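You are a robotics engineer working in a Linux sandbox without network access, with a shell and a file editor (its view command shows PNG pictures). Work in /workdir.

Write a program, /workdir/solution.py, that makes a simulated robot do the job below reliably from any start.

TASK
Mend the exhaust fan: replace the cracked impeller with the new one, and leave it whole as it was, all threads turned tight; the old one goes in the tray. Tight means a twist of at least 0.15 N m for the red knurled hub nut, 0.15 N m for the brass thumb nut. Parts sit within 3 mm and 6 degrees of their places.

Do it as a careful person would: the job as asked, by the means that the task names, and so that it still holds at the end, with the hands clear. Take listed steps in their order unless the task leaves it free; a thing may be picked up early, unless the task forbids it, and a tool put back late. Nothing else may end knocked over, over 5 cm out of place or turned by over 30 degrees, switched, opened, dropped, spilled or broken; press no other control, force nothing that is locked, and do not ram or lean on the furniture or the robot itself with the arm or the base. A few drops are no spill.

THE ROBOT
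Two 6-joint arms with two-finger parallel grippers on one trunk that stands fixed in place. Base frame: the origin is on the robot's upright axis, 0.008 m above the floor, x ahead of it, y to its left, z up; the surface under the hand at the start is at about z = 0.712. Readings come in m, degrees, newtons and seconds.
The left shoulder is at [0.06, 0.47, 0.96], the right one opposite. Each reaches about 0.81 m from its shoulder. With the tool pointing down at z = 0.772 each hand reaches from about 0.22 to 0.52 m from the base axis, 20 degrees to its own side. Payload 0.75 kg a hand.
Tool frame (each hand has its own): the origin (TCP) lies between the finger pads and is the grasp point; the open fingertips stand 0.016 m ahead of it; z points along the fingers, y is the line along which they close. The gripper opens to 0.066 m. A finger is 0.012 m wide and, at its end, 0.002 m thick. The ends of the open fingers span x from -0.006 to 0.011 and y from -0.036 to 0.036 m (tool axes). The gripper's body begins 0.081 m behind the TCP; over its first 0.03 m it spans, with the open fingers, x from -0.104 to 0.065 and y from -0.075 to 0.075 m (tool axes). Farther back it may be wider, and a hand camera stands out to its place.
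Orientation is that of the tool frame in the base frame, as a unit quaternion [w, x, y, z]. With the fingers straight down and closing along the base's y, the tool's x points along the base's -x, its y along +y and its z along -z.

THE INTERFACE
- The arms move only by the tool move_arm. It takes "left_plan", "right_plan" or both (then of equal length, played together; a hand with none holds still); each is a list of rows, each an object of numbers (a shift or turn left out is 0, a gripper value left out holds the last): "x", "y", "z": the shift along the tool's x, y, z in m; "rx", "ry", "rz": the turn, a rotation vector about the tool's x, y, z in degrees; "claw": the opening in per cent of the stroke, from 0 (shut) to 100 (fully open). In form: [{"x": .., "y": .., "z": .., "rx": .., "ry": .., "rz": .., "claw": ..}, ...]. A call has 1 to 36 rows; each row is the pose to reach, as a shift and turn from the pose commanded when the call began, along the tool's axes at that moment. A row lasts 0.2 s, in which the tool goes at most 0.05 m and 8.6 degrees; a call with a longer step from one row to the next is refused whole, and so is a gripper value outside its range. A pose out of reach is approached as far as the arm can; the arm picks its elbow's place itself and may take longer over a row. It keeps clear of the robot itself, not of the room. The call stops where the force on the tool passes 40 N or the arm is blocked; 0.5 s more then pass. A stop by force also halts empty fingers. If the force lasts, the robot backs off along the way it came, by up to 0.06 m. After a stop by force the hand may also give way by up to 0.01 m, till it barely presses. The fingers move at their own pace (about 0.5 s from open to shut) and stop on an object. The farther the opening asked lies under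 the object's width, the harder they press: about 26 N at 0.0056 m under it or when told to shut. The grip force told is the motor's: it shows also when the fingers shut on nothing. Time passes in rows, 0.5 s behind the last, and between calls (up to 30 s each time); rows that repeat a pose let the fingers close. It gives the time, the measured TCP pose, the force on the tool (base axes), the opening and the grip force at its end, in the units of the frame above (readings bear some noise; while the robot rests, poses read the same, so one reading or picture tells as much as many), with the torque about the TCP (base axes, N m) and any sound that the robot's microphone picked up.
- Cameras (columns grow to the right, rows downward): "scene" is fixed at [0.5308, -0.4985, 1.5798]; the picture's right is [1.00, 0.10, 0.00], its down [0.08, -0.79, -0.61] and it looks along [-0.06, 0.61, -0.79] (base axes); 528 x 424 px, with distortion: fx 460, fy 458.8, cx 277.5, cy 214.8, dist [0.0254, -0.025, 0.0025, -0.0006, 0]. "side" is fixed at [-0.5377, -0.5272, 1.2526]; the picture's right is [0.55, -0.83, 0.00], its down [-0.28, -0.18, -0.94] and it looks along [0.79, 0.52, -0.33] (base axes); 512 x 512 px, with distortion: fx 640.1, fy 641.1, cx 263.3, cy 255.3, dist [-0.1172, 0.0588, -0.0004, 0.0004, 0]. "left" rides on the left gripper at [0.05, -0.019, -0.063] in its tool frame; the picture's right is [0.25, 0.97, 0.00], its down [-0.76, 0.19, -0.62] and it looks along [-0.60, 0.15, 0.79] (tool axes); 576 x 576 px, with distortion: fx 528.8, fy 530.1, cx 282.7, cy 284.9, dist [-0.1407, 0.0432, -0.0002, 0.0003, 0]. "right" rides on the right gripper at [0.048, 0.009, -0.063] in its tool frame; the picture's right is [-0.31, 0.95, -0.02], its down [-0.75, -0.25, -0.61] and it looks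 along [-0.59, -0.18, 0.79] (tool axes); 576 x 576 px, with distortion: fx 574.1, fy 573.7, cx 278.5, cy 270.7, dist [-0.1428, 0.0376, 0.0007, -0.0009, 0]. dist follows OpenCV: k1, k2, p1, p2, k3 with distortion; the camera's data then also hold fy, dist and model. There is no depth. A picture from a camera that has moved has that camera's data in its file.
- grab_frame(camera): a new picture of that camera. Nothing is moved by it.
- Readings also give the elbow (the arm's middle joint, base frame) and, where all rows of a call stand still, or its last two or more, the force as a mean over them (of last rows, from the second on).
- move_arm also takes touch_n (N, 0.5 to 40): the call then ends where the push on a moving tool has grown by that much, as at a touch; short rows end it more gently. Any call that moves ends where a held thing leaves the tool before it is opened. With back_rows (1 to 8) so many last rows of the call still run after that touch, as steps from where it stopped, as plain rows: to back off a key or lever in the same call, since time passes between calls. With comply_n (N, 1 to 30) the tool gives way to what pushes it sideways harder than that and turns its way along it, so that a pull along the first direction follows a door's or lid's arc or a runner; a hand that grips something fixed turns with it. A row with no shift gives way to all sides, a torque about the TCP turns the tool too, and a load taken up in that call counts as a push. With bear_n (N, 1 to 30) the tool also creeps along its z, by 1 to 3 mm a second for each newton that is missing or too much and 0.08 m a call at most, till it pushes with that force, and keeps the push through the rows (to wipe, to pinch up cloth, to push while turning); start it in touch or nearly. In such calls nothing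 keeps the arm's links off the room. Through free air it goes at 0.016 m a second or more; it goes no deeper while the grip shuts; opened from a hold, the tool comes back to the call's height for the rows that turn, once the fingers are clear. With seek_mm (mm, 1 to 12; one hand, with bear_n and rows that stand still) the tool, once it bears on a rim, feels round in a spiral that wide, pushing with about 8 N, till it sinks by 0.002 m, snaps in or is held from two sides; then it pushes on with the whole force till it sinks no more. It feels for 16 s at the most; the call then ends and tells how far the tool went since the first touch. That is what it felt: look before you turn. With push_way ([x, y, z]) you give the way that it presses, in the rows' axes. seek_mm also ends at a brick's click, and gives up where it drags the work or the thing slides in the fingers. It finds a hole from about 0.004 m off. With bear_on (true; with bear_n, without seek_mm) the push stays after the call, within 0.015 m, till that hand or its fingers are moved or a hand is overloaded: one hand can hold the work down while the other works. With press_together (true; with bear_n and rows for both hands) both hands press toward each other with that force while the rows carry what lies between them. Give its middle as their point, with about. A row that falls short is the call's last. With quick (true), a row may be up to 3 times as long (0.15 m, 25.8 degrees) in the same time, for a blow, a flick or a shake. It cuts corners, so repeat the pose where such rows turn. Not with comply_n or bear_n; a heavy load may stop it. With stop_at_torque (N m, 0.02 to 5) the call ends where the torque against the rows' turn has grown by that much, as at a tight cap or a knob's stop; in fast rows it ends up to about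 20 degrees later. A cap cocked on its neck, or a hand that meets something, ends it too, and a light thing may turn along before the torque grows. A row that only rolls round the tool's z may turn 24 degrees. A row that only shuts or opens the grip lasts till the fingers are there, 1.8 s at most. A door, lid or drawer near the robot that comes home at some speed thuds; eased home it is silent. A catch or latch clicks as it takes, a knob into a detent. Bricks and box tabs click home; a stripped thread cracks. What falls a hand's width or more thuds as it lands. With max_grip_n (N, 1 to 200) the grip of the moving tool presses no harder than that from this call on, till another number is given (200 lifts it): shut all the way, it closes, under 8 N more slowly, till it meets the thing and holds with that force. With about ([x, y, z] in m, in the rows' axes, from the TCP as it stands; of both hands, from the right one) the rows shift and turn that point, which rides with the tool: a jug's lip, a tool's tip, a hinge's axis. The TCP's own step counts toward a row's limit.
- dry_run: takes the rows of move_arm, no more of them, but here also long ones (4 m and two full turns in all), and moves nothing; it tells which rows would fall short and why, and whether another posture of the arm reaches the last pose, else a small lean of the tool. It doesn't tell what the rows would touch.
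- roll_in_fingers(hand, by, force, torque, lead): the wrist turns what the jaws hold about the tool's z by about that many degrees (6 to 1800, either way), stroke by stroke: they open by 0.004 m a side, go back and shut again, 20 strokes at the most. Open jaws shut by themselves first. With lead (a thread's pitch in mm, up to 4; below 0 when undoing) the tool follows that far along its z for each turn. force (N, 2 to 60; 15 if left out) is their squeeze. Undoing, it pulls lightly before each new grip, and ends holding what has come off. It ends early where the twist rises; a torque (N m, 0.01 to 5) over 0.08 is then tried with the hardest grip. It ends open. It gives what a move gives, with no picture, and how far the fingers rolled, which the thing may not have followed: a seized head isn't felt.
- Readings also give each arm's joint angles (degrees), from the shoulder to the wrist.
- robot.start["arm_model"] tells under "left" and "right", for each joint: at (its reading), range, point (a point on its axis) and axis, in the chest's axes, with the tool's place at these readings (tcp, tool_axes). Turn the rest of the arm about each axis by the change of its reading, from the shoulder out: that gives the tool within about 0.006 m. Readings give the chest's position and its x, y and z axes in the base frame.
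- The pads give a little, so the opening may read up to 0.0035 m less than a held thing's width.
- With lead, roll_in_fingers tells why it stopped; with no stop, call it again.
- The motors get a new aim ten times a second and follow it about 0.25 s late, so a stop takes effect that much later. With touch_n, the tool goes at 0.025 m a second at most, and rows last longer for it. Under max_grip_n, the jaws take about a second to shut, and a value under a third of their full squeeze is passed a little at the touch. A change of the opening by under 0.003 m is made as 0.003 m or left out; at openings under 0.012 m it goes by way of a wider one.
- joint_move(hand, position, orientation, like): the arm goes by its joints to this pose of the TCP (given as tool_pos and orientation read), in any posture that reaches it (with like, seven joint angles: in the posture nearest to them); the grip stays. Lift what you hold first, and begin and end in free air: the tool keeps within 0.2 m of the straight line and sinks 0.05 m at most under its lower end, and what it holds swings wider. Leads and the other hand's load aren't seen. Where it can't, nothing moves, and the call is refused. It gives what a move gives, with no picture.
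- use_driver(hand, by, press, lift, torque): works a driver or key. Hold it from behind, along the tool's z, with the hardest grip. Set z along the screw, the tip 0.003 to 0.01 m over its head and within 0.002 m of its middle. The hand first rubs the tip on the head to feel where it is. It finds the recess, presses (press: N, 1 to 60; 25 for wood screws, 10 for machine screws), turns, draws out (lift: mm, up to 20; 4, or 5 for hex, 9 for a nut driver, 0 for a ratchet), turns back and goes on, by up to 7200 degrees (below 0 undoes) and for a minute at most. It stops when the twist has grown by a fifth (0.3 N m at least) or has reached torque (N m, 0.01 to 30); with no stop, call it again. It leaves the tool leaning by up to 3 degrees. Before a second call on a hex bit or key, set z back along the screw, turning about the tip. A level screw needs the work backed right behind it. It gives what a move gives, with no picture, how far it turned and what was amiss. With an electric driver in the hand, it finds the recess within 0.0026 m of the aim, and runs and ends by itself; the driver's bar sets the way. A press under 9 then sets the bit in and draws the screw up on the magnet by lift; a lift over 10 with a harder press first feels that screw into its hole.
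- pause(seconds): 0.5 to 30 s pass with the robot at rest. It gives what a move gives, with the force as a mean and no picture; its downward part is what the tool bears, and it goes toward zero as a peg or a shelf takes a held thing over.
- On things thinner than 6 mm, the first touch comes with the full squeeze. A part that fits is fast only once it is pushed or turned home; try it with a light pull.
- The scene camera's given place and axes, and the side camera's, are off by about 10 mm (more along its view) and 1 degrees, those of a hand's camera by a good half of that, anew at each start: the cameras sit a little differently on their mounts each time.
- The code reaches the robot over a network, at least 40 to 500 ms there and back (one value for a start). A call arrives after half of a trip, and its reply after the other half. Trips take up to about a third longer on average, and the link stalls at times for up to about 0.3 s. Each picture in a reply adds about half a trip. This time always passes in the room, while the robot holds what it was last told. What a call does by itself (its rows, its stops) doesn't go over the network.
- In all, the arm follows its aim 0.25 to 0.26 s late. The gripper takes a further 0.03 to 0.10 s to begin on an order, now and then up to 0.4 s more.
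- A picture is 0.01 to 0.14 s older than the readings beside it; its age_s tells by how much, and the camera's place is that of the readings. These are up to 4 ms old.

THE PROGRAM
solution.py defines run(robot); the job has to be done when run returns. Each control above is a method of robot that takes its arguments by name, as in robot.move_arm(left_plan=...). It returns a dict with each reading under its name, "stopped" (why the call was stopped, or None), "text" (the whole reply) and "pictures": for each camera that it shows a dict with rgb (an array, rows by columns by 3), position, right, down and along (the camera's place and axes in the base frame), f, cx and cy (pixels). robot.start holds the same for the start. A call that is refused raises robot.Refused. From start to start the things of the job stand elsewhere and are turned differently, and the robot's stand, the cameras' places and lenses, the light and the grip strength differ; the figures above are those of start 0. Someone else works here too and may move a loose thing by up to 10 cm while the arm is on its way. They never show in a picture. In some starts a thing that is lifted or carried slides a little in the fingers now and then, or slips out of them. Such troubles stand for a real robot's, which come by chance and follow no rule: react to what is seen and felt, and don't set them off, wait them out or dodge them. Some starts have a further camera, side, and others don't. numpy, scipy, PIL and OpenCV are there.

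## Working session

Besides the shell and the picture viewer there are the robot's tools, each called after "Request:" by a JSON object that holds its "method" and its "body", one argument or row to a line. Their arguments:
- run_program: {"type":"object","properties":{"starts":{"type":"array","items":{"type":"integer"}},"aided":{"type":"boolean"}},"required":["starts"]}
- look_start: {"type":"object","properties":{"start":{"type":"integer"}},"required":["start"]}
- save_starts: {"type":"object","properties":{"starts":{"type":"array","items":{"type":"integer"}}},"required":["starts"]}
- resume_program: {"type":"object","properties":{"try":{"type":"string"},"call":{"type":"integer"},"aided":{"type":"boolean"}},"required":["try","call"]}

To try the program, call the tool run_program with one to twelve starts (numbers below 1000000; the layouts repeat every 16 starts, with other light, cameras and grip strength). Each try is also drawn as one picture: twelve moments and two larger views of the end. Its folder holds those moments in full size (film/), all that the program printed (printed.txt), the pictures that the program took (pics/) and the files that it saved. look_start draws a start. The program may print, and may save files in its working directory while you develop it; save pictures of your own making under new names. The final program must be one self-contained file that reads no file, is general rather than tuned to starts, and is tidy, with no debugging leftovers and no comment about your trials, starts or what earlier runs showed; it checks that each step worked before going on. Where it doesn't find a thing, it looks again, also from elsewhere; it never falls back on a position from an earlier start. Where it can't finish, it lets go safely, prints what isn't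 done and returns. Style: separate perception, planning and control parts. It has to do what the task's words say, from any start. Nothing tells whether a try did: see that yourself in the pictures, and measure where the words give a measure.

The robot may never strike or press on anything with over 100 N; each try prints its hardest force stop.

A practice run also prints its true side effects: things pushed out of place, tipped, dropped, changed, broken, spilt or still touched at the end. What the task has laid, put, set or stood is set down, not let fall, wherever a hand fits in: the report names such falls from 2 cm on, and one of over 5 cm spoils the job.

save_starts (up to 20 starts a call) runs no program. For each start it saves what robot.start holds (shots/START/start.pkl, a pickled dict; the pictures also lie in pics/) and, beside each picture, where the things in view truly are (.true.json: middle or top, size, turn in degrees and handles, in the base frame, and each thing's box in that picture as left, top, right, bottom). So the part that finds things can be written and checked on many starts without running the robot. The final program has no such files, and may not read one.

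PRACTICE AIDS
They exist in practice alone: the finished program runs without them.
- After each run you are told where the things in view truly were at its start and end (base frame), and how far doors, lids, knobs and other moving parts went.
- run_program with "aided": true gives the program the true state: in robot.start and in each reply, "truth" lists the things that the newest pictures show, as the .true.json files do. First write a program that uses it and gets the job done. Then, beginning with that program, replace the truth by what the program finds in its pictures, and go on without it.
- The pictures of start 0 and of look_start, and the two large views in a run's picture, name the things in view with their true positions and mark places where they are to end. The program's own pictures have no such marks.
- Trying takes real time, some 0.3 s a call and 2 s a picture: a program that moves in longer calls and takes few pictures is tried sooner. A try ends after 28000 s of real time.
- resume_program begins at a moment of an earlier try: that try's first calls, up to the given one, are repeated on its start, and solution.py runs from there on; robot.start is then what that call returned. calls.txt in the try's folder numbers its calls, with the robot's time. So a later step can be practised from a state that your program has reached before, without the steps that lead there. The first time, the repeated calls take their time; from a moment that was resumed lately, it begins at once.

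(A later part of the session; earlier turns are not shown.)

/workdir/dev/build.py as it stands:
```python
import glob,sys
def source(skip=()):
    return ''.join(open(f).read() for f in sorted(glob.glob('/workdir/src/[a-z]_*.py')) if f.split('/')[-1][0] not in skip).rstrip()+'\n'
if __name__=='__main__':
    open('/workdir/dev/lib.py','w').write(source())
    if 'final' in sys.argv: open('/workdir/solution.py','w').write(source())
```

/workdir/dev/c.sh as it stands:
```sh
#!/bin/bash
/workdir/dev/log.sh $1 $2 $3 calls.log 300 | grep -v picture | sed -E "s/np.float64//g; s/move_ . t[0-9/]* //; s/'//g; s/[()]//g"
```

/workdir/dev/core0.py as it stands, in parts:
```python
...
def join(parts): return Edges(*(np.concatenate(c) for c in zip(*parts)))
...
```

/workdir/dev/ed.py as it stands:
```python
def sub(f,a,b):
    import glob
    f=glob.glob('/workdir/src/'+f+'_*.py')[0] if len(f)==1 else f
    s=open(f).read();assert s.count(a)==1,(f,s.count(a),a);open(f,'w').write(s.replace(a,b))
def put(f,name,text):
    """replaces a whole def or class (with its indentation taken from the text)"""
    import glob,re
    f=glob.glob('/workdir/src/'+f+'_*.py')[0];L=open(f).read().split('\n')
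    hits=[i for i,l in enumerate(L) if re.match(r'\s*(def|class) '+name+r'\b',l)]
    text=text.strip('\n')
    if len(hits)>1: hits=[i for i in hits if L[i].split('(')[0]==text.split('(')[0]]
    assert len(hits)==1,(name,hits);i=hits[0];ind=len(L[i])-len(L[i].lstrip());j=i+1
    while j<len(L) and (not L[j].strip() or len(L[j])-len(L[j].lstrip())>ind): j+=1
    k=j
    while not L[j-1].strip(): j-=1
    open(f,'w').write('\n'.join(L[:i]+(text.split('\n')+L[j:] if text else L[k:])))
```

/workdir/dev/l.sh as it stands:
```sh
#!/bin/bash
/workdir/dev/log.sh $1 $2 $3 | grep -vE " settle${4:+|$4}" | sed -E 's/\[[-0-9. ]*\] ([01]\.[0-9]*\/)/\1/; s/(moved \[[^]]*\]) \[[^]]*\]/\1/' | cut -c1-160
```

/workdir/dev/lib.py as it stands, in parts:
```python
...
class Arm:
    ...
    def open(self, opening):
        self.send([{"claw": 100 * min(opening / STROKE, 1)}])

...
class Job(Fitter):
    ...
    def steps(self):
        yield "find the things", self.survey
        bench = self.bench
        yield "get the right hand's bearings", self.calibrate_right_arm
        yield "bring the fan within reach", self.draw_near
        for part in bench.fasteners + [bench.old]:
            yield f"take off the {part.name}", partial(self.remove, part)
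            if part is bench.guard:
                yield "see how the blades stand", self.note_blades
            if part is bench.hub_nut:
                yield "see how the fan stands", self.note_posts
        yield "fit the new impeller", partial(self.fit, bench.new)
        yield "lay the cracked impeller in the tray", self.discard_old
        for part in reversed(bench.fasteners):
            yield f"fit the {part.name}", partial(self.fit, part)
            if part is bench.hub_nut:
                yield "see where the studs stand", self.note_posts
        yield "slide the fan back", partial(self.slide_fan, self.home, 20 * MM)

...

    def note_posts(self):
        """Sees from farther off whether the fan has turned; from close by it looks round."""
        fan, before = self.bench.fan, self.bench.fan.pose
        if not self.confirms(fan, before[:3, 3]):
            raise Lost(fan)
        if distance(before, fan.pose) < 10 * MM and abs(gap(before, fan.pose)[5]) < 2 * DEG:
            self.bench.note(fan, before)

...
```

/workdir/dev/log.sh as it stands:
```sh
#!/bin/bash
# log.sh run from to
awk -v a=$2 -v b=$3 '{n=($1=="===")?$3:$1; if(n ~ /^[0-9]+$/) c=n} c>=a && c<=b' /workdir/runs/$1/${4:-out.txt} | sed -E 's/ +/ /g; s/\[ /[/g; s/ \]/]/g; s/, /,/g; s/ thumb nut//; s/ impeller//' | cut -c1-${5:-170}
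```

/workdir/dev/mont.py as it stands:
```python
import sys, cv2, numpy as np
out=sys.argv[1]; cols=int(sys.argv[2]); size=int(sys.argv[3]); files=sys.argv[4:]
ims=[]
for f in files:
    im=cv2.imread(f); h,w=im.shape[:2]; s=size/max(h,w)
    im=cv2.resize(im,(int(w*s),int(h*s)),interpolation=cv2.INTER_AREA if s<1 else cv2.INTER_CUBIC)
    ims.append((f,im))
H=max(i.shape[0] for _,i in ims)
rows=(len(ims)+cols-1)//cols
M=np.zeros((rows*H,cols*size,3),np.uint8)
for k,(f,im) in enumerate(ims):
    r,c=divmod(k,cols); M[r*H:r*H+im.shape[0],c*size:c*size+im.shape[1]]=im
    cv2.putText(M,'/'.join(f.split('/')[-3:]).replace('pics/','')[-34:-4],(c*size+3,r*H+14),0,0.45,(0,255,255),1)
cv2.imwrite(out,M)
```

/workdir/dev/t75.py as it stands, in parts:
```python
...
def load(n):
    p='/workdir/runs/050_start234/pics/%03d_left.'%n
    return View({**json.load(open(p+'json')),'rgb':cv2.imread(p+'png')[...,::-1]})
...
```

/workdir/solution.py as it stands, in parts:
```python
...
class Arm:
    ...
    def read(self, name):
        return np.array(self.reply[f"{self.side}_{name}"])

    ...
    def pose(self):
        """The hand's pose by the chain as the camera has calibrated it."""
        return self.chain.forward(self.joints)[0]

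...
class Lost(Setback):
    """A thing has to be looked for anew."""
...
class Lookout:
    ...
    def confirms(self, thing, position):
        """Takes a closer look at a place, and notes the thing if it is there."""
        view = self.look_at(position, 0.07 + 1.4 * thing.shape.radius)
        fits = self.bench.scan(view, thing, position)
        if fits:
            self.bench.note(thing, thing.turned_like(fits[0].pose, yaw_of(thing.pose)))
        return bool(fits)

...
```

```bash
cd /workdir; python - <<'E'
import glob,re
for f in sorted(glob.glob('runs/056*/out.txt')):
    out=[];on=False;F=[]
    for l in open(f):
        if ' unscrew ' in l: on=True;out.append([])
        elif ' take ' in l: on=False
        elif on and 'rise' in l: out[-1].append(l.split()[-1][:-1])
        elif on and 'press' in l: F.append(float(re.findall(r'-?\d+\.\d*',l)[-1]))
    print(f.split('/')[1][-3:],' | '.join(' '.join(o) for o in out),'minF',min(F))
E
grep -h "tightened" runs/056*/out.txt | grep -oE "with [0-9.]+" | sort | sed -n '1p;$p'; dev/l.sh 056_start165 396 417; dev/c.sh 056_start165 403 404
```

```text
155 -0.1 0.6 1.5 2.4 3.3 4.1 5.0 5.7 5.8 | 0.3 1.1 2.2 2.8 3.9 4.4 5.5 6.3 6.0 | -0.0 1.1 2.5 3.5 4.5 5.7 5.9 6.0 minF 0.6
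156 0.2 0.8 1.8 2.5 3.4 4.2 5.3 5.8 6.2 6.4 | -0.5 0.3 1.1 2.0 2.9 3.8 4.5 5.5 6.0 5.9 | -0.2 1.0 2.1 3.0 3.8 5.2 6.3 6.5 6.4 minF 1.8
157 -0.4 0.6 1.4 2.4 3.2 3.9 4.6 5.6 6.2 6.0 | -0.8 0.0 0.7 1.8 2.3 3.1 4.1 4.9 5.5 5.5 | -0.0 1.0 1.9 3.1 4.1 5.1 6.2 6.8 6.7 minF 1.5
158 -1.0 0.1 0.7 1.6 2.5 3.2 3.9 4.4 3.9 | -0.5 0.3 1.2 1.9 3.1 3.6 4.6 4.7 4.6 | -0.3 0.7 1.7 3.0 4.0 4.9 6.0 6.2 6.4 minF 0.5
159 0.4 1.5 2.3 2.8 3.8 4.9 5.6 6.4 6.5 6.5 | -0.4 0.5 1.3 2.3 3.3 4.0 4.6 5.5 5.8 5.6 | 0.1 1.2 2.4 3.4 4.4 5.6 6.3 6.3 minF 0.7
160 -0.6 -0.0 0.9 1.6 2.7 3.6 4.2 4.3 | 0.6 1.6 2.3 3.2 4.0 4.9 5.6 5.8 5.7 | 0.5 1.4 2.6 3.6 4.9 5.8 7.1 8.0 8.1 minF 1.6
161 -0.1 0.7 1.6 2.5 3.5 4.1 5.1 4.8 | -0.6 0.2 1.1 1.9 2.7 3.7 4.7 4.6 4.7 | -0.1 0.8 1.8 3.0 4.0 5.3 6.3 7.4 8.0 8.0 minF 0.9
162 -0.4 0.3 1.1 2.2 2.9 3.7 4.4 5.3 6.2 6.2 5.8 | -0.1 0.6 1.2 2.3 3.1 3.7 4.8 5.5 5.1 | 0.4 1.2 2.3 3.3 4.4 5.4 5.8 5.9 minF 0.6
163 -0.3 0.5 1.4 2.2 3.2 4.0 5.0 5.2 5.2 | -0.2 0.3 1.2 2.3 3.0 3.5 4.8 5.6 5.4 | -0.1 1.0 2.1 3.0 4.4 5.2 6.5 7.5 7.9 7.9 minF 2.2
164 -1.1 0.0 0.4 1.2 2.4 3.1 3.8 5.1 5.1 5.0 | -0.2 0.3 1.3 2.0 3.0 4.1 4.7 5.3 5.6 5.6 | -0.2 0.7 1.7 3.0 4.1 5.2 6.4 7.7 8.8 8.8 minF 1.1
165 -0.2 0.7 1.4 2.4 3.4 4.2 4.8 5.4 5.6 | -0.4 0.3 0.9 2.1 2.9 3.7 4.4 5.4 5.1 | 0.2 0.8 2.0 3.1 4.3 5.5 6.2 7.2 7.3 7.4 minF 1.8
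169 0.0 0.8 1.5 2.5 3.3 4.2 5.1 5.9 6.2 5.9 | -0.5 0.4 1.2 2.1 3.1 3.5 4.7 5.6 5.7 5.6 | -0.0 1.0 2.0 2.9 4.0 4.9 5.9 5.7 minF 2.6
with 0.28
with 0.38
398 moved [-0. 0.1 -1.4] F [-0.8 0. -1.8]
399 held [0.3 -0.3 0.2] 0.87/88 w30.4 F[-0.8 0. -1.8] T[470,260,754] y-90 t0
399 see fan [0. -0.3 0.2] 0.92/56 T[470,263,711] y-90 t0
399 offset [0.4 12.4] travel 47.6
400 moved [0.4 -1.1 -0.9] F [3.8 -1.7 0.]
401 held [0.1 -0.1 -0.1] 0.86/87 w30.4 F[3.8 -1.7 0.] T[471,259,802] y-90 t1
401 see fan [-0.6 0.3 -0.3] 0.87/71 T[470,263,711] y-90 t0
401 offset [2.4 60.2] travel 47.6
401 set_down l [615. 522. 714.9]
404 held [5.3 0.3 1.] 0.88/93 w29.7 F[2.8 0.2 0.3] T[624,514,709] y-63 t14
404 lower l [619.3 522.6 747.1]
Setback: the hand does not get there.
406 withdraw l
408 set_down l [552. 481.5 714.9]
411 held [0.6 -0. 0.1] 0.81/86 w29.7 F[0.7 -0.4 -0.5] T[556,473,724] y-67 t2
411 lower l [556.6 481.4 746.9]
412 moved [1.5 -1.7 4.3] F [-6.2 0.1 0.3]
412 let_go l
416 see cracked [0.9 0.4 -1.] 0.88/121 T[559,472,711] y-66 t0
=== STEP 417 fit the new (1142s)
417 grip new l None
417 grip new l None
403 21 {x: 3.5,y: 303.4,z: 67.4,rx: -1.9,rz: -34.1} [623.7 517. 758.9] j7 -1.7 F [2.8,0.2,0.3] Tz -0.03 w 29.7 16.0 
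```

```bash
cd /workdir; python - <<'E'
import sys; sys.path.insert(0,'dev')
from ed import *
put('f','note_posts','''
    def note_posts(self):
        """Notes how the fan is turned: it may go along with the hub nut, unseen from close by."""
        fan = self.bench.fan
        if not self.confirms(fan, fan.pose[:3, 3]):
            raise Lost(fan)
''')
E
python dev/build.py; python dev/build.py final; cp solution.py /tmp/final_057.py; rm -rf /tmp/src_057; cp -r src /tmp/src_057; awk 'length>100' solution.py | wc -l; diff /tmp/final_053.py solution.py; python -c "import ast;ast.parse(open('solution.py').read())"
```

```text
0
1956c1956
<         arm, rises = self.arm, [self.wind_back(nut, -1)]
---
>         rises = [self.wind_back(nut, -1)]
1960,1962c1960,1961
<             arm.grip(LIGHT_GRIP)
<             arm.roll_to(-ROLL_LIMIT, nut.pitch)
<             arm.open(nut.width + 12 * MM)
---
>             with self.leaning_on(nut, LIGHT_GRIP, LIGHT_PRESS):
>                 self.arm.roll_to(-ROLL_LIMIT, nut.pitch)
2164a2164,2165
>             if part is bench.hub_nut:
>                 yield "see how the fan stands", self.note_posts
2168a2170,2171
>             if part is bench.hub_nut:
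>                 yield "see where the studs stand", self.note_posts
2179a2183,2188
> 
>     def note_posts(self):
>         """Notes how the fan is turned: it may go along with the hub nut, unseen from close by."""
>         fan = self.bench.fan
>         if not self.confirms(fan, fan.pose[:3, 3]):
>             raise Lost(fan)
```

Request:
{"method": "run_program", "body": {
  "starts": [255,256,257,258,259,260,261,262,263,264,265,266]
}}

```text
start 255: the program ran to its end; ended at 1915 s after 904 calls; force stops 0; side effects: none; picture: runs/057_start255/film.png
truly, at the start (base frame, m): new impeller middle [0.278, -0.241, 0.738], turned -153.0 degrees; brass collar middle [0.438, 0.153, 0.789], turned -91.0 degrees; wire guard middle [0.438, 0.153, 0.808], turned -46.0 degrees; red knurled hub nut middle [0.438, 0.153, 0.803], turned -91.0 degrees; brass thumb nut middle [0.37, 0.223, 0.795], turned -91.0 degrees; brass thumb nut middle [0.506, 0.084, 0.795], turned -91.0 degrees; cracked impeller middle [0.438, 0.15, 0.769], turned -91.0 degrees; fan scrap top [0.382, -0.05, 0.728], turned -81.0 degrees; tray middle [0.382, -0.05, 0.733], turned -81.0 degrees; green exhaust fan middle [0.438, 0.153, 0.764], turned -91.0 degrees; wide yellow tape roll middle [0.569, -0.158, 0.754], turned -102.0 degrees; batten holder middle [0.513, -0.216, 0.745], turned -102.0 degrees; see-through carrier bag middle [0.525, -0.272, 0.781]; batten holder middle [0.497, -0.283, 0.745], turned -102.0 degrees; ceiling rose middle [0.589, -0.276, 0.776], turned -102.0 degrees; ceiling rose middle [0.619, -0.212, 0.739], turned -101.0 degrees
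truly, at the end (base frame, m): new impeller middle [0.432, 0.155, 0.769], turned -163.0 degrees; brass collar middle [0.435, 0.156, 0.789], turned -113.0 degrees; wire guard middle [0.436, 0.156, 0.808], turned -46.0 degrees; red knurled hub nut middle [0.435, 0.156, 0.803], turned -147.0 degrees; brass thumb nut middle [0.367, 0.225, 0.795], turned 0.0 degrees; brass thumb nut middle [0.503, 0.087, 0.795], turned 105.0 degrees; cracked impeller middle [0.382, -0.054, 0.742], turned -122.0 degrees; fan scrap top [0.382, -0.05, 0.728], turned -81.0 degrees; lead's lamp holder middle [0.46, -0.453, 0.741], turned 140.0 degrees; lamp holder push bar middle [0.462, -0.456, 0.74], slid to -0.003 (shut -0.003, open 0.003); screw box middle [0.491, -0.354, 0.741], turned -97.0 degrees; holder box middle [0.496, -0.599, 0.759], turned -102.0 degrees; batten holder middle [0.497, -0.283, 0.745], turned -102.0 degrees; see-through carrier bag middle [0.525, -0.272, 0.781]; ceiling rose middle [0.589, -0.276, 0.776], turned -102.0 degrees; drill bit box middle [0.612, -0.465, 0.748], turned -102.0 degrees
truly, parts that move: lamp holder push bar slides from -3 (shut) to 3 (open) mm: -3 at the start, -3 to -3 on the way, -3 at the end
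The hub nut is tightened with 0.36 N m.
The far thumb nut is tightened with 0.32 N m.
The near thumb nut is tightened with 0.31 N m.
The fan is mended.

start 256: the program ran to its end; ended at 1793 s after 902 calls; force stops 0; side effects: none; picture: runs/057_start256/film.png
truly, at the start (base frame, m): new impeller middle [0.441, 0.078, 0.727], turned 40.0 degrees; brass collar middle [0.526, 0.205, 0.778], turned -118.0 degrees; wire guard middle [0.526, 0.205, 0.798], turned -73.0 degrees; red knurled hub nut middle [0.526, 0.205, 0.793], turned -118.0 degrees; brass thumb nut middle [0.497, 0.299, 0.785], turned -118.0 degrees; brass thumb nut middle [0.556, 0.11, 0.785], turned -118.0 degrees; cracked impeller middle [0.525, 0.202, 0.759], turned -118.0 degrees; fan scrap top [0.387, -0.118, 0.716], turned -81.0 degrees; tray middle [0.387, -0.118, 0.722], turned -81.0 degrees; see-through carrier bag middle [0.59, -0.179, 0.77]; batten holder middle [0.579, -0.122, 0.733], turned -103.0 degrees; batten holder middle [0.562, -0.188, 0.733], turned -103.0 degrees; wide yellow tape roll middle [0.636, -0.066, 0.742], turned -103.0 degrees; screw box middle [0.555, -0.259, 0.731], turned -97.0 degrees; ceiling rose middle [0.654, -0.183, 0.766], turned -102.0 degrees; green exhaust fan middle [0.526, 0.205, 0.753], turned -118.0 degrees
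truly, at the end (base frame, m): new impeller middle [0.522, 0.209, 0.759], turned 98.0 degrees; brass collar middle [0.523, 0.206, 0.778], turned -120.0 degrees; wire guard middle [0.523, 0.206, 0.798], turned -72.0 degrees; red knurled hub nut middle [0.523, 0.206, 0.793], turned -101.0 degrees; brass thumb nut middle [0.492, 0.3, 0.785], turned 26.0 degrees; brass thumb nut middle [0.553, 0.112, 0.785], turned -180.0 degrees; cracked impeller middle [0.383, -0.12, 0.731], turned -178.0 degrees; fan scrap top [0.387, -0.118, 0.716], turned -81.0 degrees; lead's lamp holder middle [0.511, -0.362, 0.729], turned 114.0 degrees; lamp holder push bar middle [0.511, -0.365, 0.729], slid to -0.003 (shut -0.003, open 0.003); holder box middle [0.555, -0.504, 0.746], turned -103.0 degrees; fan plate box middle [0.551, -0.628, 0.769], turned -52.0 degrees; screw box middle [0.555, -0.259, 0.731], turned -97.0 degrees; green exhaust fan middle [0.523, 0.206, 0.753], turned -117.0 degrees; white cable coil middle [0.548, -0.631, 0.734], turned -102.0 degrees; white carrier bag middle [0.65, -0.59, 0.777]
truly, parts that move: lamp holder push bar slides from -3 (shut) to 3 (open) mm: -3 at the start, -3 to -3 on the way, -3 at the end
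Setback: stopped in row 7 (left hand): the held thing left the tool; the commanded pose is now the measured one.
Setback: stopped in row 7 (left hand): the held thing left the tool; the commanded pose is now the measured one.
The hub nut is tightened with 0.36 N m.
The far thumb nut is tightened with 0.30 N m.
The near thumb nut is tightened with 0.32 N m.
The fan is mended.

start 257: the program ran to its end; ended at 1429 s after 848 calls; force stops 0; side effects: none; picture: runs/057_start257/film.png
truly, at the start (base frame, m): new impeller middle [0.438, 0.075, 0.736], turned 19.0 degrees; brass collar middle [0.44, 0.273, 0.787], turned -83.0 degrees; wire guard middle [0.44, 0.273, 0.807], turned -38.0 degrees; red knurled hub nut middle [0.44, 0.273, 0.802], turned -83.0 degrees; brass thumb nut middle [0.362, 0.334, 0.794], turned -83.0 degrees; brass thumb nut middle [0.517, 0.212, 0.794], turned -83.0 degrees; cracked impeller middle [0.44, 0.27, 0.768], turned -83.0 degrees; fan scrap top [0.447, -0.086, 0.726], turned -102.0 degrees; tray middle [0.447, -0.086, 0.732], turned -102.0 degrees; green exhaust fan middle [0.44, 0.273, 0.762], turned -83.0 degrees; batten holder middle [0.61, -0.028, 0.744], turned -84.0 degrees; see-through carrier bag middle [0.638, -0.079, 0.78]; batten holder middle [0.615, -0.097, 0.744], turned -84.0 degrees; wide yellow tape roll middle [0.646, 0.044, 0.752], turned -84.0 degrees; screw box middle [0.63, -0.167, 0.739], turned -79.0 degrees; ceiling rose middle [0.7, -0.064, 0.777], turned -84.0 degrees
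truly, at the end (base frame, m): new impeller middle [0.429, 0.282, 0.768], turned 61.0 degrees; brass collar middle [0.427, 0.279, 0.787], turned -97.0 degrees; wire guard middle [0.428, 0.278, 0.807], turned -38.0 degrees; red knurled hub nut middle [0.428, 0.279, 0.802], turned 71.0 degrees; brass thumb nut middle [0.349, 0.339, 0.794], turned 51.0 degrees; brass thumb nut middle [0.506, 0.219, 0.794], turned -179.0 degrees; cracked impeller middle [0.447, -0.088, 0.74], turned -122.0 degrees; fan scrap top [0.447, -0.086, 0.726], turned -102.0 degrees; green exhaust fan middle [0.428, 0.279, 0.762], turned -83.0 degrees; lead's lamp holder middle [0.641, -0.298, 0.739], turned 121.0 degrees; lamp holder push bar middle [0.642, -0.301, 0.738], slid to -0.003 (shut -0.003, open 0.003)
truly, parts that move: lamp holder push bar slides from -3 (shut) to 3 (open) mm: -3 at the start, -3 to -3 on the way, -3 at the end
The hub nut is tightened with 0.31 N m.
The far thumb nut is tightened with 0.28 N m.
The near thumb nut is tightened with 0.29 N m.
The fan is mended.

start 258: the program ran to its end; ended at 1858 s after 938 calls; force stops 0; side effects: none; picture: runs/057_start258/film.png
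truly, at the start (base frame, m): new impeller middle [0.456, 0.018, 0.74], turned 78.0 degrees; brass collar middle [0.518, 0.178, 0.789], turned -106.0 degrees; wire guard middle [0.518, 0.178, 0.808], turned -61.0 degrees; red knurled hub nut middle [0.518, 0.178, 0.803], turned -106.0 degrees; brass thumb nut middle [0.471, 0.261, 0.795], turned -106.0 degrees; brass thumb nut middle [0.564, 0.096, 0.795], turned -106.0 degrees; cracked impeller middle [0.517, 0.175, 0.77], turned -106.0 degrees; fan scrap top [0.426, -0.207, 0.73], turned -99.0 degrees; tray middle [0.426, -0.207, 0.736], turned -99.0 degrees; green exhaust fan middle [0.518, 0.178, 0.765], turned -106.0 degrees; batten holder middle [0.613, -0.173, 0.746], turned -95.0 degrees; see-through carrier bag middle [0.632, -0.229, 0.785]; wide yellow tape roll middle [0.664, -0.11, 0.757], turned -95.0 degrees; batten holder middle [0.605, -0.242, 0.746], turned -95.0 degrees; screw box middle [0.607, -0.313, 0.744], turned -90.0 degrees; ceiling rose middle [0.695, -0.225, 0.78], turned -95.0 degrees
truly, at the end (base frame, m): new impeller middle [0.514, 0.183, 0.77], turned 110.0 degrees; brass collar middle [0.515, 0.18, 0.789], turned -106.0 degrees; wire guard middle [0.515, 0.179, 0.808], turned -60.0 degrees; red knurled hub nut middle [0.515, 0.18, 0.803], turned -103.0 degrees; brass thumb nut middle [0.468, 0.262, 0.795], turned 4.0 degrees; brass thumb nut middle [0.562, 0.098, 0.795], turned -175.0 degrees; cracked impeller middle [0.424, -0.211, 0.744], turned -125.0 degrees; fan scrap top [0.426, -0.207, 0.73], turned -99.0 degrees; tray middle [0.426, -0.207, 0.736], turned -99.0 degrees; lead's lamp holder middle [0.61, -0.453, 0.743], turned 119.0 degrees; lamp holder push bar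 middle [0.611, -0.456, 0.742], slid to -0.003 (shut -0.003, open 0.003); screw box middle [0.607, -0.313, 0.744], turned -90.0 degrees; green exhaust fan middle [0.515, 0.18, 0.765], turned -105.0 degrees; holder box middle [0.637, -0.556, 0.758], turned -95.0 degrees; batten holder middle [0.605, -0.242, 0.746], turned -95.0 degrees; see-through carrier bag middle [0.632, -0.229, 0.785]
truly, parts that move: lamp holder push bar slides from -3 (shut) to 3 (open) mm: -3 at the start, -3 to -3 on the way, -3 at the end
The hub nut is tightened with 0.30 N m.
The far thumb nut is tightened with 0.30 N m.
The near thumb nut is tightened with 0.30 N m.
The fan is mended.

start 259: the program ran to its end; ended at 1642 s after 931 calls; force stops 0; side effects: none; picture: runs/057_start259/film.png
truly, at the start (base frame, m): new impeller middle [0.344, 0.008, 0.732], turned -30.0 degrees; brass collar middle [0.454, 0.201, 0.782], turned -100.0 degrees; wire guard middle [0.454, 0.201, 0.801], turned -55.0 degrees; red knurled hub nut middle [0.454, 0.201, 0.796], turned -100.0 degrees; brass thumb nut middle [0.399, 0.28, 0.788], turned -100.0 degrees; brass thumb nut middle [0.51, 0.122, 0.788], turned -100.0 degrees; cracked impeller middle [0.454, 0.198, 0.763], turned -100.0 degrees; fan scrap top [0.34, -0.151, 0.721], turned -89.0 degrees; green exhaust fan middle [0.454, 0.201, 0.757], turned -100.0 degrees; tray middle [0.34, -0.151, 0.727], turned -89.0 degrees; batten holder middle [0.533, -0.163, 0.738], turned -101.0 degrees; see-through carrier bag middle [0.545, -0.22, 0.775]; wide yellow tape roll middle [0.589, -0.105, 0.746], turned -101.0 degrees; batten holder middle [0.518, -0.231, 0.738], turned -101.0 degrees
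truly, at the end (base frame, m): new impeller middle [0.456, 0.203, 0.763], turned -26.0 degrees; brass collar middle [0.453, 0.204, 0.782], turned -103.0 degrees; wire guard middle [0.453, 0.205, 0.801], turned -53.0 degrees; red knurled hub nut middle [0.452, 0.204, 0.796], turned 11.0 degrees; brass thumb nut middle [0.395, 0.282, 0.788], turned 120.0 degrees; brass thumb nut middle [0.51, 0.127, 0.788], turned -110.0 degrees; cracked impeller middle [0.335, -0.155, 0.736], turned -109.0 degrees; fan scrap top [0.34, -0.151, 0.721], turned -89.0 degrees; lead's lamp holder middle [0.486, -0.443, 0.734], turned 125.0 degrees; lamp holder push bar middle [0.487, -0.446, 0.734], slid to -0.003 (shut -0.003, open 0.003); holder box middle [0.521, -0.545, 0.751], turned -99.0 degrees; screw box middle [0.513, -0.302, 0.734], turned -95.0 degrees; green exhaust fan middle [0.452, 0.204, 0.757], turned -98.0 degrees; batten holder middle [0.518, -0.231, 0.738], turned -101.0 degrees; fan plate box middle [0.519, -0.67, 0.774], turned -52.0 degrees; see-through carrier bag middle [0.545, -0.22, 0.775]
truly, parts that move: lamp holder push bar slides from -3 (shut) to 3 (open) mm: -3 at the start, -3 to -3 on the way, -3 at the end
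Setback: stopped in row 7 (left hand): the held thing left the tool; the commanded pose is now the measured one.
The hub nut is tightened with 0.31 N m.
Setback: the guard is not where it was.
The far thumb nut is tightened with 0.28 N m.
The near thumb nut is tightened with 0.35 N m.
The fan is mended.

start 260: the program ran to its end; ended at 1814 s after 928 calls; force stops 0; side effects: none; picture: runs/057_start260/film.png
truly, at the start (base frame, m): new impeller middle [0.418, 0.062, 0.727], turned -139.0 degrees; brass collar middle [0.486, 0.243, 0.778], turned -108.0 degrees; wire guard middle [0.486, 0.243, 0.797], turned -63.0 degrees; red knurled hub nut middle [0.486, 0.243, 0.793], turned -108.0 degrees; brass thumb nut middle [0.442, 0.33, 0.785], turned -108.0 degrees; brass thumb nut middle [0.53, 0.155, 0.785], turned -108.0 degrees; cracked impeller middle [0.485, 0.24, 0.759], turned -108.0 degrees; fan scrap top [0.405, -0.164, 0.717], turned -96.0 degrees; tray middle [0.405, -0.164, 0.723], turned -96.0 degrees; green exhaust fan middle [0.486, 0.243, 0.753], turned -108.0 degrees; see-through carrier bag middle [0.599, -0.173, 0.771]; batten holder middle [0.583, -0.117, 0.735], turned -98.0 degrees; batten holder middle [0.571, -0.185, 0.735], turned -98.0 degrees; wide yellow tape roll middle [0.637, -0.056, 0.743], turned -98.0 degrees; screw box middle [0.569, -0.256, 0.73], turned -93.0 degrees; ceiling rose middle [0.662, -0.173, 0.766], turned -98.0 degrees
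truly, at the end (base frame, m): new impeller middle [0.475, 0.248, 0.759], turned -111.0 degrees; brass collar middle [0.476, 0.251, 0.778], turned -99.0 degrees; wire guard middle [0.477, 0.251, 0.797], turned -64.0 degrees; red knurled hub nut middle [0.476, 0.251, 0.793], turned -138.0 degrees; brass thumb nut middle [0.433, 0.339, 0.785], turned -45.0 degrees; brass thumb nut middle [0.519, 0.163, 0.785], turned -137.0 degrees; cracked impeller middle [0.406, -0.165, 0.732], turned -119.0 degrees; green exhaust fan middle [0.476, 0.251, 0.753], turned -109.0 degrees; lead's lamp holder middle [0.568, -0.395, 0.73], turned 111.0 degrees; lamp holder push bar middle [0.569, -0.398, 0.729], slid to -0.003 (shut -0.003, open 0.003); holder box middle [0.588, -0.501, 0.747], turned -98.0 degrees; screw box middle [0.569, -0.256, 0.73], turned -93.0 degrees; tray middle [0.405, -0.164, 0.723], turned -96.0 degrees; fan plate box middle [0.593, -0.624, 0.769], turned -48.0 degrees; white cable coil middle [0.59, -0.628, 0.734], turned -98.0 degrees; batten holder middle [0.571, -0.185, 0.735], turned -98.0 degrees
truly, parts that move: lamp holder push bar slides from -3 (shut) to 3 (open) mm: -3 at the start, -3 to -3 on the way, -3 at the end
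The hub nut is tightened with 0.28 N m.
Setback: the fan is not where it was.
The far thumb nut is tightened with 0.36 N m.
The near thumb nut is tightened with 0.30 N m.
The fan is mended.

start 261: the program ran to its end; ended at 1720 s after 912 calls; force stops 0; side effects: none; picture: runs/057_start261/film.png
truly, at the start (base frame, m): new impeller middle [0.439, -0.144, 0.726], turned -39.0 degrees; brass collar middle [0.482, 0.26, 0.776], turned -94.0 degrees; wire guard middle [0.482, 0.26, 0.794], turned -49.0 degrees; red knurled hub nut middle [0.482, 0.26, 0.79], turned -94.0 degrees; brass thumb nut middle [0.419, 0.333, 0.782], turned -94.0 degrees; brass thumb nut middle [0.544, 0.186, 0.782], turned -94.0 degrees; cracked impeller middle [0.481, 0.257, 0.756], turned -94.0 degrees; fan scrap top [0.442, 0.047, 0.715], turned -74.0 degrees; green exhaust fan middle [0.482, 0.26, 0.751], turned -94.0 degrees; tray middle [0.442, 0.047, 0.721], turned -74.0 degrees; batten holder middle [0.611, -0.082, 0.734], turned -90.0 degrees; see-through carrier bag middle [0.635, -0.135, 0.77]; wide yellow tape roll middle [0.655, -0.013, 0.743], turned -90.0 degrees; batten holder middle [0.609, -0.151, 0.734], turned -90.0 degrees
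truly, at the end (base frame, m): new impeller middle [0.481, 0.261, 0.756], turned -22.0 degrees; wire guard middle [0.478, 0.262, 0.794], turned -49.0 degrees; red knurled hub nut middle [0.478, 0.262, 0.79], turned -171.0 degrees; brass thumb nut middle [0.415, 0.335, 0.782], turned 68.0 degrees; brass thumb nut middle [0.541, 0.189, 0.782], turned -68.0 degrees; cracked impeller middle [0.441, 0.044, 0.73], turned -112.0 degrees; fan scrap top [0.442, 0.047, 0.715], turned -74.0 degrees; green exhaust fan middle [0.478, 0.262, 0.751], turned -94.0 degrees; lead's lamp holder middle [0.617, -0.353, 0.728], turned 143.0 degrees; lamp holder push bar middle [0.619, -0.355, 0.728], slid to -0.003 (shut -0.003, open 0.003); holder box middle [0.673, -0.46, 0.745], turned -90.0 degrees
truly, parts that move: lamp holder push bar slides from -3 (shut) to 3 (open) mm: -3 at the start, -3 to -3 on the way, -3 at the end
The hub nut is tightened with 0.29 N m.
The far thumb nut is tightened with 0.28 N m.
The near thumb nut is tightened with 0.29 N m.
The fan is mended.

start 262: the program ran to its end; ended at 1611 s after 920 calls; force stops 0; side effects: none; picture: runs/057_start262/film.png
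truly, at the start (base frame, m): new impeller middle [0.318, -0.097, 0.74], turned -44.0 degrees; brass collar middle [0.36, 0.306, 0.79], turned -87.0 degrees; wire guard middle [0.36, 0.306, 0.809], turned -42.0 degrees; red knurled hub nut middle [0.36, 0.306, 0.805], turned -87.0 degrees; brass thumb nut middle [0.287, 0.372, 0.797], turned -87.0 degrees; brass thumb nut middle [0.432, 0.24, 0.797], turned -87.0 degrees; cracked impeller middle [0.36, 0.303, 0.771], turned -87.0 degrees; fan scrap top [0.327, 0.106, 0.729], turned -78.0 degrees; tray middle [0.327, 0.106, 0.734], turned -78.0 degrees; batten holder middle [0.513, -0.011, 0.747], turned -88.0 degrees; see-through carrier bag middle [0.539, -0.063, 0.783]; batten holder middle [0.514, -0.08, 0.747], turned -88.0 degrees; wide yellow tape roll middle [0.554, 0.059, 0.758], turned -88.0 degrees; green exhaust fan middle [0.36, 0.306, 0.765], turned -87.0 degrees; screw box middle [0.525, -0.151, 0.743], turned -83.0 degrees; ceiling rose middle [0.601, -0.052, 0.779], turned -88.0 degrees
truly, at the end (base frame, m): new impeller middle [0.358, 0.311, 0.771], turned 55.0 degrees; brass collar middle [0.356, 0.309, 0.79], turned -100.0 degrees; wire guard middle [0.357, 0.308, 0.809], turned -42.0 degrees; red knurled hub nut middle [0.356, 0.309, 0.805], turned -76.0 degrees; brass thumb nut middle [0.283, 0.374, 0.797], turned 97.0 degrees; brass thumb nut middle [0.429, 0.243, 0.797], turned -78.0 degrees; cracked impeller middle [0.325, 0.106, 0.743], turned -120.0 degrees; fan scrap top [0.327, 0.106, 0.729], turned -78.0 degrees; green exhaust fan middle [0.356, 0.309, 0.765], turned -87.0 degrees; lead's lamp holder middle [0.519, -0.296, 0.742], turned 152.0 degrees; lamp holder push bar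 middle [0.521, -0.298, 0.742], slid to -0.003 (shut -0.003, open 0.003); holder box middle [0.588, -0.387, 0.759], turned -88.0 degrees; fan plate box middle [0.616, -0.508, 0.781], turned -38.0 degrees; exhaust fan leaflet middle [0.657, 0.479, 0.858], turned -82.0 degrees; white cable coil middle [0.614, -0.512, 0.746], turned -88.0 degrees; tray middle [0.327, 0.106, 0.734], turned -78.0 degrees
truly, parts that move: lamp holder push bar slides from -3 (shut) to 3 (open) mm: -3 at the start, -3 to -3 on the way, -3 at the end
Setback: the new impeller is not where it was.
Setback: stopped in row 7 (left hand): the held thing left the tool; the commanded pose is now the measured one.
The hub nut is tightened with 0.31 N m.
The far thumb nut is tightened with 0.29 N m.
Setback: stopped in row 6 (left hand): the held thing left the tool; the commanded pose is now the measured one.
The near thumb nut is tightened with 0.35 N m.
The fan is mended.

start 263: the program ran to its end; ended at 1493 s after 911 calls; force stops 0; side effects: none; picture: runs/057_start263/film.png
truly, at the start (base frame, m): new impeller middle [0.298, -0.027, 0.724], turned 65.0 degrees; brass collar middle [0.36, 0.172, 0.773], turned -83.0 degrees; wire guard middle [0.36, 0.172, 0.792], turned -38.0 degrees; red knurled hub nut middle [0.36, 0.172, 0.787], turned -83.0 degrees; brass thumb nut middle [0.285, 0.23, 0.779], turned -83.0 degrees; brass thumb nut middle [0.434, 0.114, 0.779], turned -83.0 degrees; cracked impeller middle [0.36, 0.169, 0.754], turned -83.0 degrees; fan scrap top [0.234, -0.183, 0.715], turned -117.0 degrees; tray middle [0.234, -0.183, 0.721], turned -117.0 degrees; green exhaust fan middle [0.36, 0.172, 0.749], turned -83.0 degrees; batten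 holder middle [0.442, -0.159, 0.731], turned -97.0 degrees; see-through carrier bag middle [0.459, -0.215, 0.769]; wide yellow tape roll middle [0.494, -0.097, 0.739], turned -97.0 degrees; batten holder middle [0.432, -0.228, 0.731], turned -97.0 degrees; ceiling rose middle [0.522, -0.213, 0.765], turned -97.0 degrees; screw box middle [0.431, -0.299, 0.727], turned -92.0 degrees
truly, at the end (base frame, m): new impeller middle [0.354, 0.177, 0.754], turned 131.0 degrees; wire guard middle [0.356, 0.175, 0.792], turned -39.0 degrees; red knurled hub nut middle [0.355, 0.175, 0.787], turned 42.0 degrees; brass thumb nut middle [0.282, 0.234, 0.779], turned 20.0 degrees; brass thumb nut middle [0.429, 0.116, 0.779], turned 127.0 degrees; cracked impeller middle [0.231, -0.184, 0.729], turned -128.0 degrees; fan scrap top [0.234, -0.183, 0.715], turned -117.0 degrees; lead's lamp holder middle [0.421, -0.425, 0.727], turned 112.0 degrees; lamp holder push bar middle [0.422, -0.428, 0.727], slid to -0.003 (shut -0.003, open 0.003); holder box middle [0.456, -0.543, 0.742], turned -97.0 degrees; screw box middle [0.431, -0.299, 0.727], turned -92.0 degrees; green lead middle [0.594, -0.415, 0.766]; drill bit box middle [0.561, -0.4, 0.734], turned -97.0 degrees; see-through carrier bag middle [0.459, -0.215, 0.769]; batten holder middle [0.432, -0.228, 0.731], turned -97.0 degrees; fan plate box middle [0.463, -0.666, 0.767], turned -47.0 degrees
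truly, parts that move: lamp holder push bar slides from -3 (shut) to 3 (open) mm: -3 at the start, -3 to -3 on the way, -3 at the end
The hub nut is tightened with 0.30 N m.
The far thumb nut is tightened with 0.28 N m.
The near thumb nut is tightened with 0.31 N m.
The fan is mended.

start 264: the program ran to its end; ended at 1499 s after 887 calls; force stops 0; side effects: none; picture: runs/057_start264/film.png
truly, at the start (base frame, m): new impeller middle [0.361, -0.174, 0.738], turned 69.0 degrees; brass collar middle [0.419, 0.171, 0.787], turned -72.0 degrees; wire guard middle [0.419, 0.171, 0.805], turned -27.0 degrees; red knurled hub nut middle [0.419, 0.171, 0.8], turned -72.0 degrees; brass thumb nut middle [0.337, 0.213, 0.793], turned -72.0 degrees; brass thumb nut middle [0.502, 0.128, 0.793], turned -72.0 degrees; cracked impeller middle [0.42, 0.168, 0.768], turned -72.0 degrees; fan scrap top [0.378, -0.039, 0.728], turned -89.0 degrees; green exhaust fan middle [0.419, 0.171, 0.763], turned -72.0 degrees; tray middle [0.378, -0.039, 0.734], turned -89.0 degrees; batten holder middle [0.56, -0.142, 0.747], turned -90.0 degrees; see-through carrier bag middle [0.584, -0.195, 0.783]; batten holder middle [0.558, -0.211, 0.747], turned -90.0 degrees; wide yellow tape roll middle [0.604, -0.074, 0.753], turned -90.0 degrees
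truly, at the end (base frame, m): new impeller middle [0.402, 0.182, 0.768], turned 144.0 degrees; brass collar middle [0.405, 0.18, 0.787], turned -64.0 degrees; wire guard middle [0.405, 0.18, 0.805], turned -29.0 degrees; red knurled hub nut middle [0.404, 0.181, 0.8], turned -165.0 degrees; brass thumb nut middle [0.323, 0.225, 0.793], turned -14.0 degrees; brass thumb nut middle [0.486, 0.136, 0.793], turned 87.0 degrees; cracked impeller middle [0.373, -0.04, 0.742], turned -123.0 degrees; fan scrap top [0.378, -0.039, 0.728], turned -89.0 degrees; lead's lamp holder middle [0.575, -0.412, 0.742], turned 123.0 degrees; lamp holder push bar middle [0.576, -0.415, 0.741], slid to -0.003 (shut -0.003, open 0.003); green exhaust fan middle [0.404, 0.181, 0.763], turned -74.0 degrees; screw box middle [0.566, -0.282, 0.741], turned -85.0 degrees; holder box middle [0.62, -0.521, 0.757], turned -90.0 degrees; batten holder middle [0.558, -0.211, 0.747], turned -90.0 degrees; see-through carrier bag middle [0.584, -0.195, 0.783]
truly, parts that move: lamp holder push bar slides from -3 (shut) to 3 (open) mm: -3 at the start, -3 to -3 on the way, -3 at the end
The hub nut is tightened with 0.28 N m.
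The far thumb nut is tightened with 0.31 N m.
The near thumb nut is tightened with 0.36 N m.
The fan is mended.

start 265: the program ran to its end; ended at 1512 s after 890 calls; force stops 0; side effects: none; picture: runs/057_start265/film.png
truly, at the start (base frame, m): new impeller middle [0.308, -0.063, 0.736], turned -103.0 degrees; brass collar middle [0.386, 0.152, 0.786], turned -102.0 degrees; wire guard middle [0.386, 0.152, 0.804], turned -57.0 degrees; red knurled hub nut middle [0.386, 0.152, 0.8], turned -102.0 degrees; brass thumb nut middle [0.335, 0.232, 0.792], turned -102.0 degrees; brass thumb nut middle [0.438, 0.072, 0.792], turned -102.0 degrees; cracked impeller middle [0.386, 0.149, 0.767], turned -102.0 degrees; fan scrap top [0.253, -0.24, 0.726], turned -118.0 degrees; green exhaust fan middle [0.386, 0.152, 0.761], turned -102.0 degrees; tray middle [0.253, -0.24, 0.731], turned -118.0 degrees; wide yellow tape roll middle [0.496, -0.152, 0.754], turned -103.0 degrees; batten holder middle [0.44, -0.207, 0.743], turned -103.0 degrees; see-through carrier bag middle [0.451, -0.263, 0.778]; exhaust fan leaflet middle [0.679, 0.16, 0.855], turned -104.0 degrees; batten holder middle [0.422, -0.273, 0.743], turned -103.0 degrees; ceiling rose middle [0.514, -0.269, 0.778], turned -103.0 degrees
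truly, at the end (base frame, m): new impeller middle [0.377, 0.161, 0.767], turned -104.0 degrees; brass collar middle [0.377, 0.164, 0.786], turned -114.0 degrees; wire guard middle [0.377, 0.164, 0.804], turned -57.0 degrees; red knurled hub nut middle [0.377, 0.164, 0.8], turned -180.0 degrees; brass thumb nut middle [0.325, 0.244, 0.792], turned -61.0 degrees; brass thumb nut middle [0.429, 0.084, 0.792], turned 68.0 degrees; cracked impeller middle [0.253, -0.242, 0.74], turned -116.0 degrees; lead's lamp holder middle [0.375, -0.465, 0.739], turned 131.0 degrees; lamp holder push bar middle [0.377, -0.468, 0.739], slid to -0.003 (shut -0.003, open 0.003); screw box middle [0.415, -0.344, 0.739], turned -97.0 degrees; holder box middle [0.414, -0.589, 0.754], turned -103.0 degrees; see-through carrier bag middle [0.451, -0.263, 0.778]; green lead middle [0.561, -0.478, 0.776]; batten holder middle [0.422, -0.273, 0.743], turned -103.0 degrees; drill bit box middle [0.533, -0.458, 0.746], turned -103.0 degrees; ceiling rose middle [0.514, -0.269, 0.778], turned -103.0 degrees
truly, parts that move: lamp holder push bar slides from -3 (shut) to 3 (open) mm: -3 at the start, -3 to -3 on the way, -3 at the end
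Setback: the new impeller is not where it was.
The hub nut is tightened with 0.29 N m.
The far thumb nut is tightened with 0.31 N m.
The near thumb nut is tightened with 0.32 N m.
The fan is mended.

start 266: the program ran to its end; ended at 1950 s after 949 calls; force stops 0; side effects: none; picture: runs/057_start266/film.png
truly, at the start (base frame, m): new impeller middle [0.277, -0.03, 0.745], turned -116.0 degrees; brass collar middle [0.389, 0.168, 0.796], turned -98.0 degrees; wire guard middle [0.389, 0.168, 0.815], turned -53.0 degrees; red knurled hub nut middle [0.389, 0.168, 0.81], turned -98.0 degrees; brass thumb nut middle [0.329, 0.246, 0.802], turned -98.0 degrees; brass thumb nut middle [0.449, 0.089, 0.802], turned -98.0 degrees; cracked impeller middle [0.389, 0.165, 0.776], turned -98.0 degrees; fan scrap top [0.264, -0.193, 0.734], turned -97.0 degrees; green exhaust fan middle [0.389, 0.168, 0.77], turned -98.0 degrees; tray middle [0.264, -0.193, 0.739], turned -97.0 degrees; see-through carrier bag middle [0.469, -0.227, 0.788]; wide yellow tape roll middle [0.512, -0.113, 0.76], turned -102.0 degrees; batten holder middle [0.456, -0.17, 0.75], turned -101.0 degrees; batten holder middle [0.44, -0.238, 0.75], turned -101.0 degrees; ceiling rose middle [0.532, -0.23, 0.786], turned -101.0 degrees; exhaust fan leaflet middle [0.774, 0.171, 0.862], turned -114.0 degrees
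truly, at the end (base frame, m): new impeller middle [0.385, 0.168, 0.776], turned -98.0 degrees; brass collar middle [0.386, 0.171, 0.796], turned -113.0 degrees; wire guard middle [0.386, 0.171, 0.815], turned -52.0 degrees; red knurled hub nut middle [0.385, 0.171, 0.81], turned 62.0 degrees; brass thumb nut middle [0.324, 0.249, 0.802], turned 57.0 degrees; brass thumb nut middle [0.447, 0.094, 0.802], turned -49.0 degrees; cracked impeller middle [0.263, -0.195, 0.748], turned -104.0 degrees; fan scrap top [0.264, -0.193, 0.734], turned -97.0 degrees; lead's lamp holder middle [0.466, -0.412, 0.747], turned 92.0 degrees; lamp holder push bar middle [0.465, -0.415, 0.746], slid to -0.003 (shut -0.003, open 0.003); holder box middle [0.441, -0.554, 0.761], turned -101.0 degrees; screw box middle [0.434, -0.309, 0.747], turned -96.0 degrees; green lead middle [0.585, -0.43, 0.784]; drill bit box middle [0.556, -0.419, 0.754], turned -101.0 degrees; see-through carrier bag middle [0.469, -0.227, 0.788]; batten holder middle [0.44, -0.238, 0.75], turned -101.0 degrees
truly, parts that move: lamp holder push bar slides from -3 (shut) to 3 (open) mm: -3 at the start, -3 to -3 on the way, -3 at the end
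The hub nut is tightened with 0.32 N m.
Setback: the guard does not go home.
The far thumb nut is tightened with 0.29 N m.
The near thumb nut is tightened with 0.34 N m.
The fan is mended.
```

```bash
cd /workdir; cmp solution.py /tmp/final_057.py && echo same; python - <<'E'
import glob,json,cv2,numpy as np,subprocess
sel=[]
for run,fan in (('057_start261',(.47,.262)),('057_start263',(.356,.175))):
    fs=sorted([f for f in glob.glob(f'runs/{run}/pics/*_left.png') if '/000_' not in f],key=lambda f:int(f.split('/')[-1].split('_')[0]))
    red=[]
    for i,f in enumerate(fs):
        im=cv2.imread(f).astype(int);m=(im[...,2]>1.9*im[...,1])&(im[...,2]>70)
        p=json.load(open(f[:-3]+'json'))['position']
        red.append(m[100:360,200:380].sum()>12000 and np.hypot(p[0]-fan[0],p[1]-fan[1])<.09)
    last=max(i for i,r in enumerate(red) if r);first=last
    while red[first-1]: first-=1
    sel+=[fs[first],fs[last],fs[last+1],fs[last+2]]
subprocess.run(['python','dev/mont.py','v/a.png','4','380']+sel)
E
```

```text
sameTraceback (most recent call last):
  File "<stdin>", line 10, in <module>
ValueError: max() iterable argument is empty
```

View /workdir/v/a.png

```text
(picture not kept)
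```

```bash
cd /workdir; rm v/a.png; python - <<'E'
import glob,subprocess
sel=[]
for run in ('057_start261','057_start263'):
    fs=sorted([f for f in glob.glob(f'runs/{run}/pics/*_left.png') if '/000_' not in f],key=lambda f:int(f.split('/')[-1].split('_')[0]))
    ns=[int(f.split('/')[-1].split('_')[0]) for f in fs]
    i=next(i for i in range(len(ns)-1) if ns[i]>500 and ns[i+1]-ns[i]>16)
    sel+=[fs[i-6],fs[i],fs[i+1],fs[i+2]]
subprocess.run(['python','dev/mont.py','v/a.png','4','340']+sel)
E
```

```text
(no output)
```

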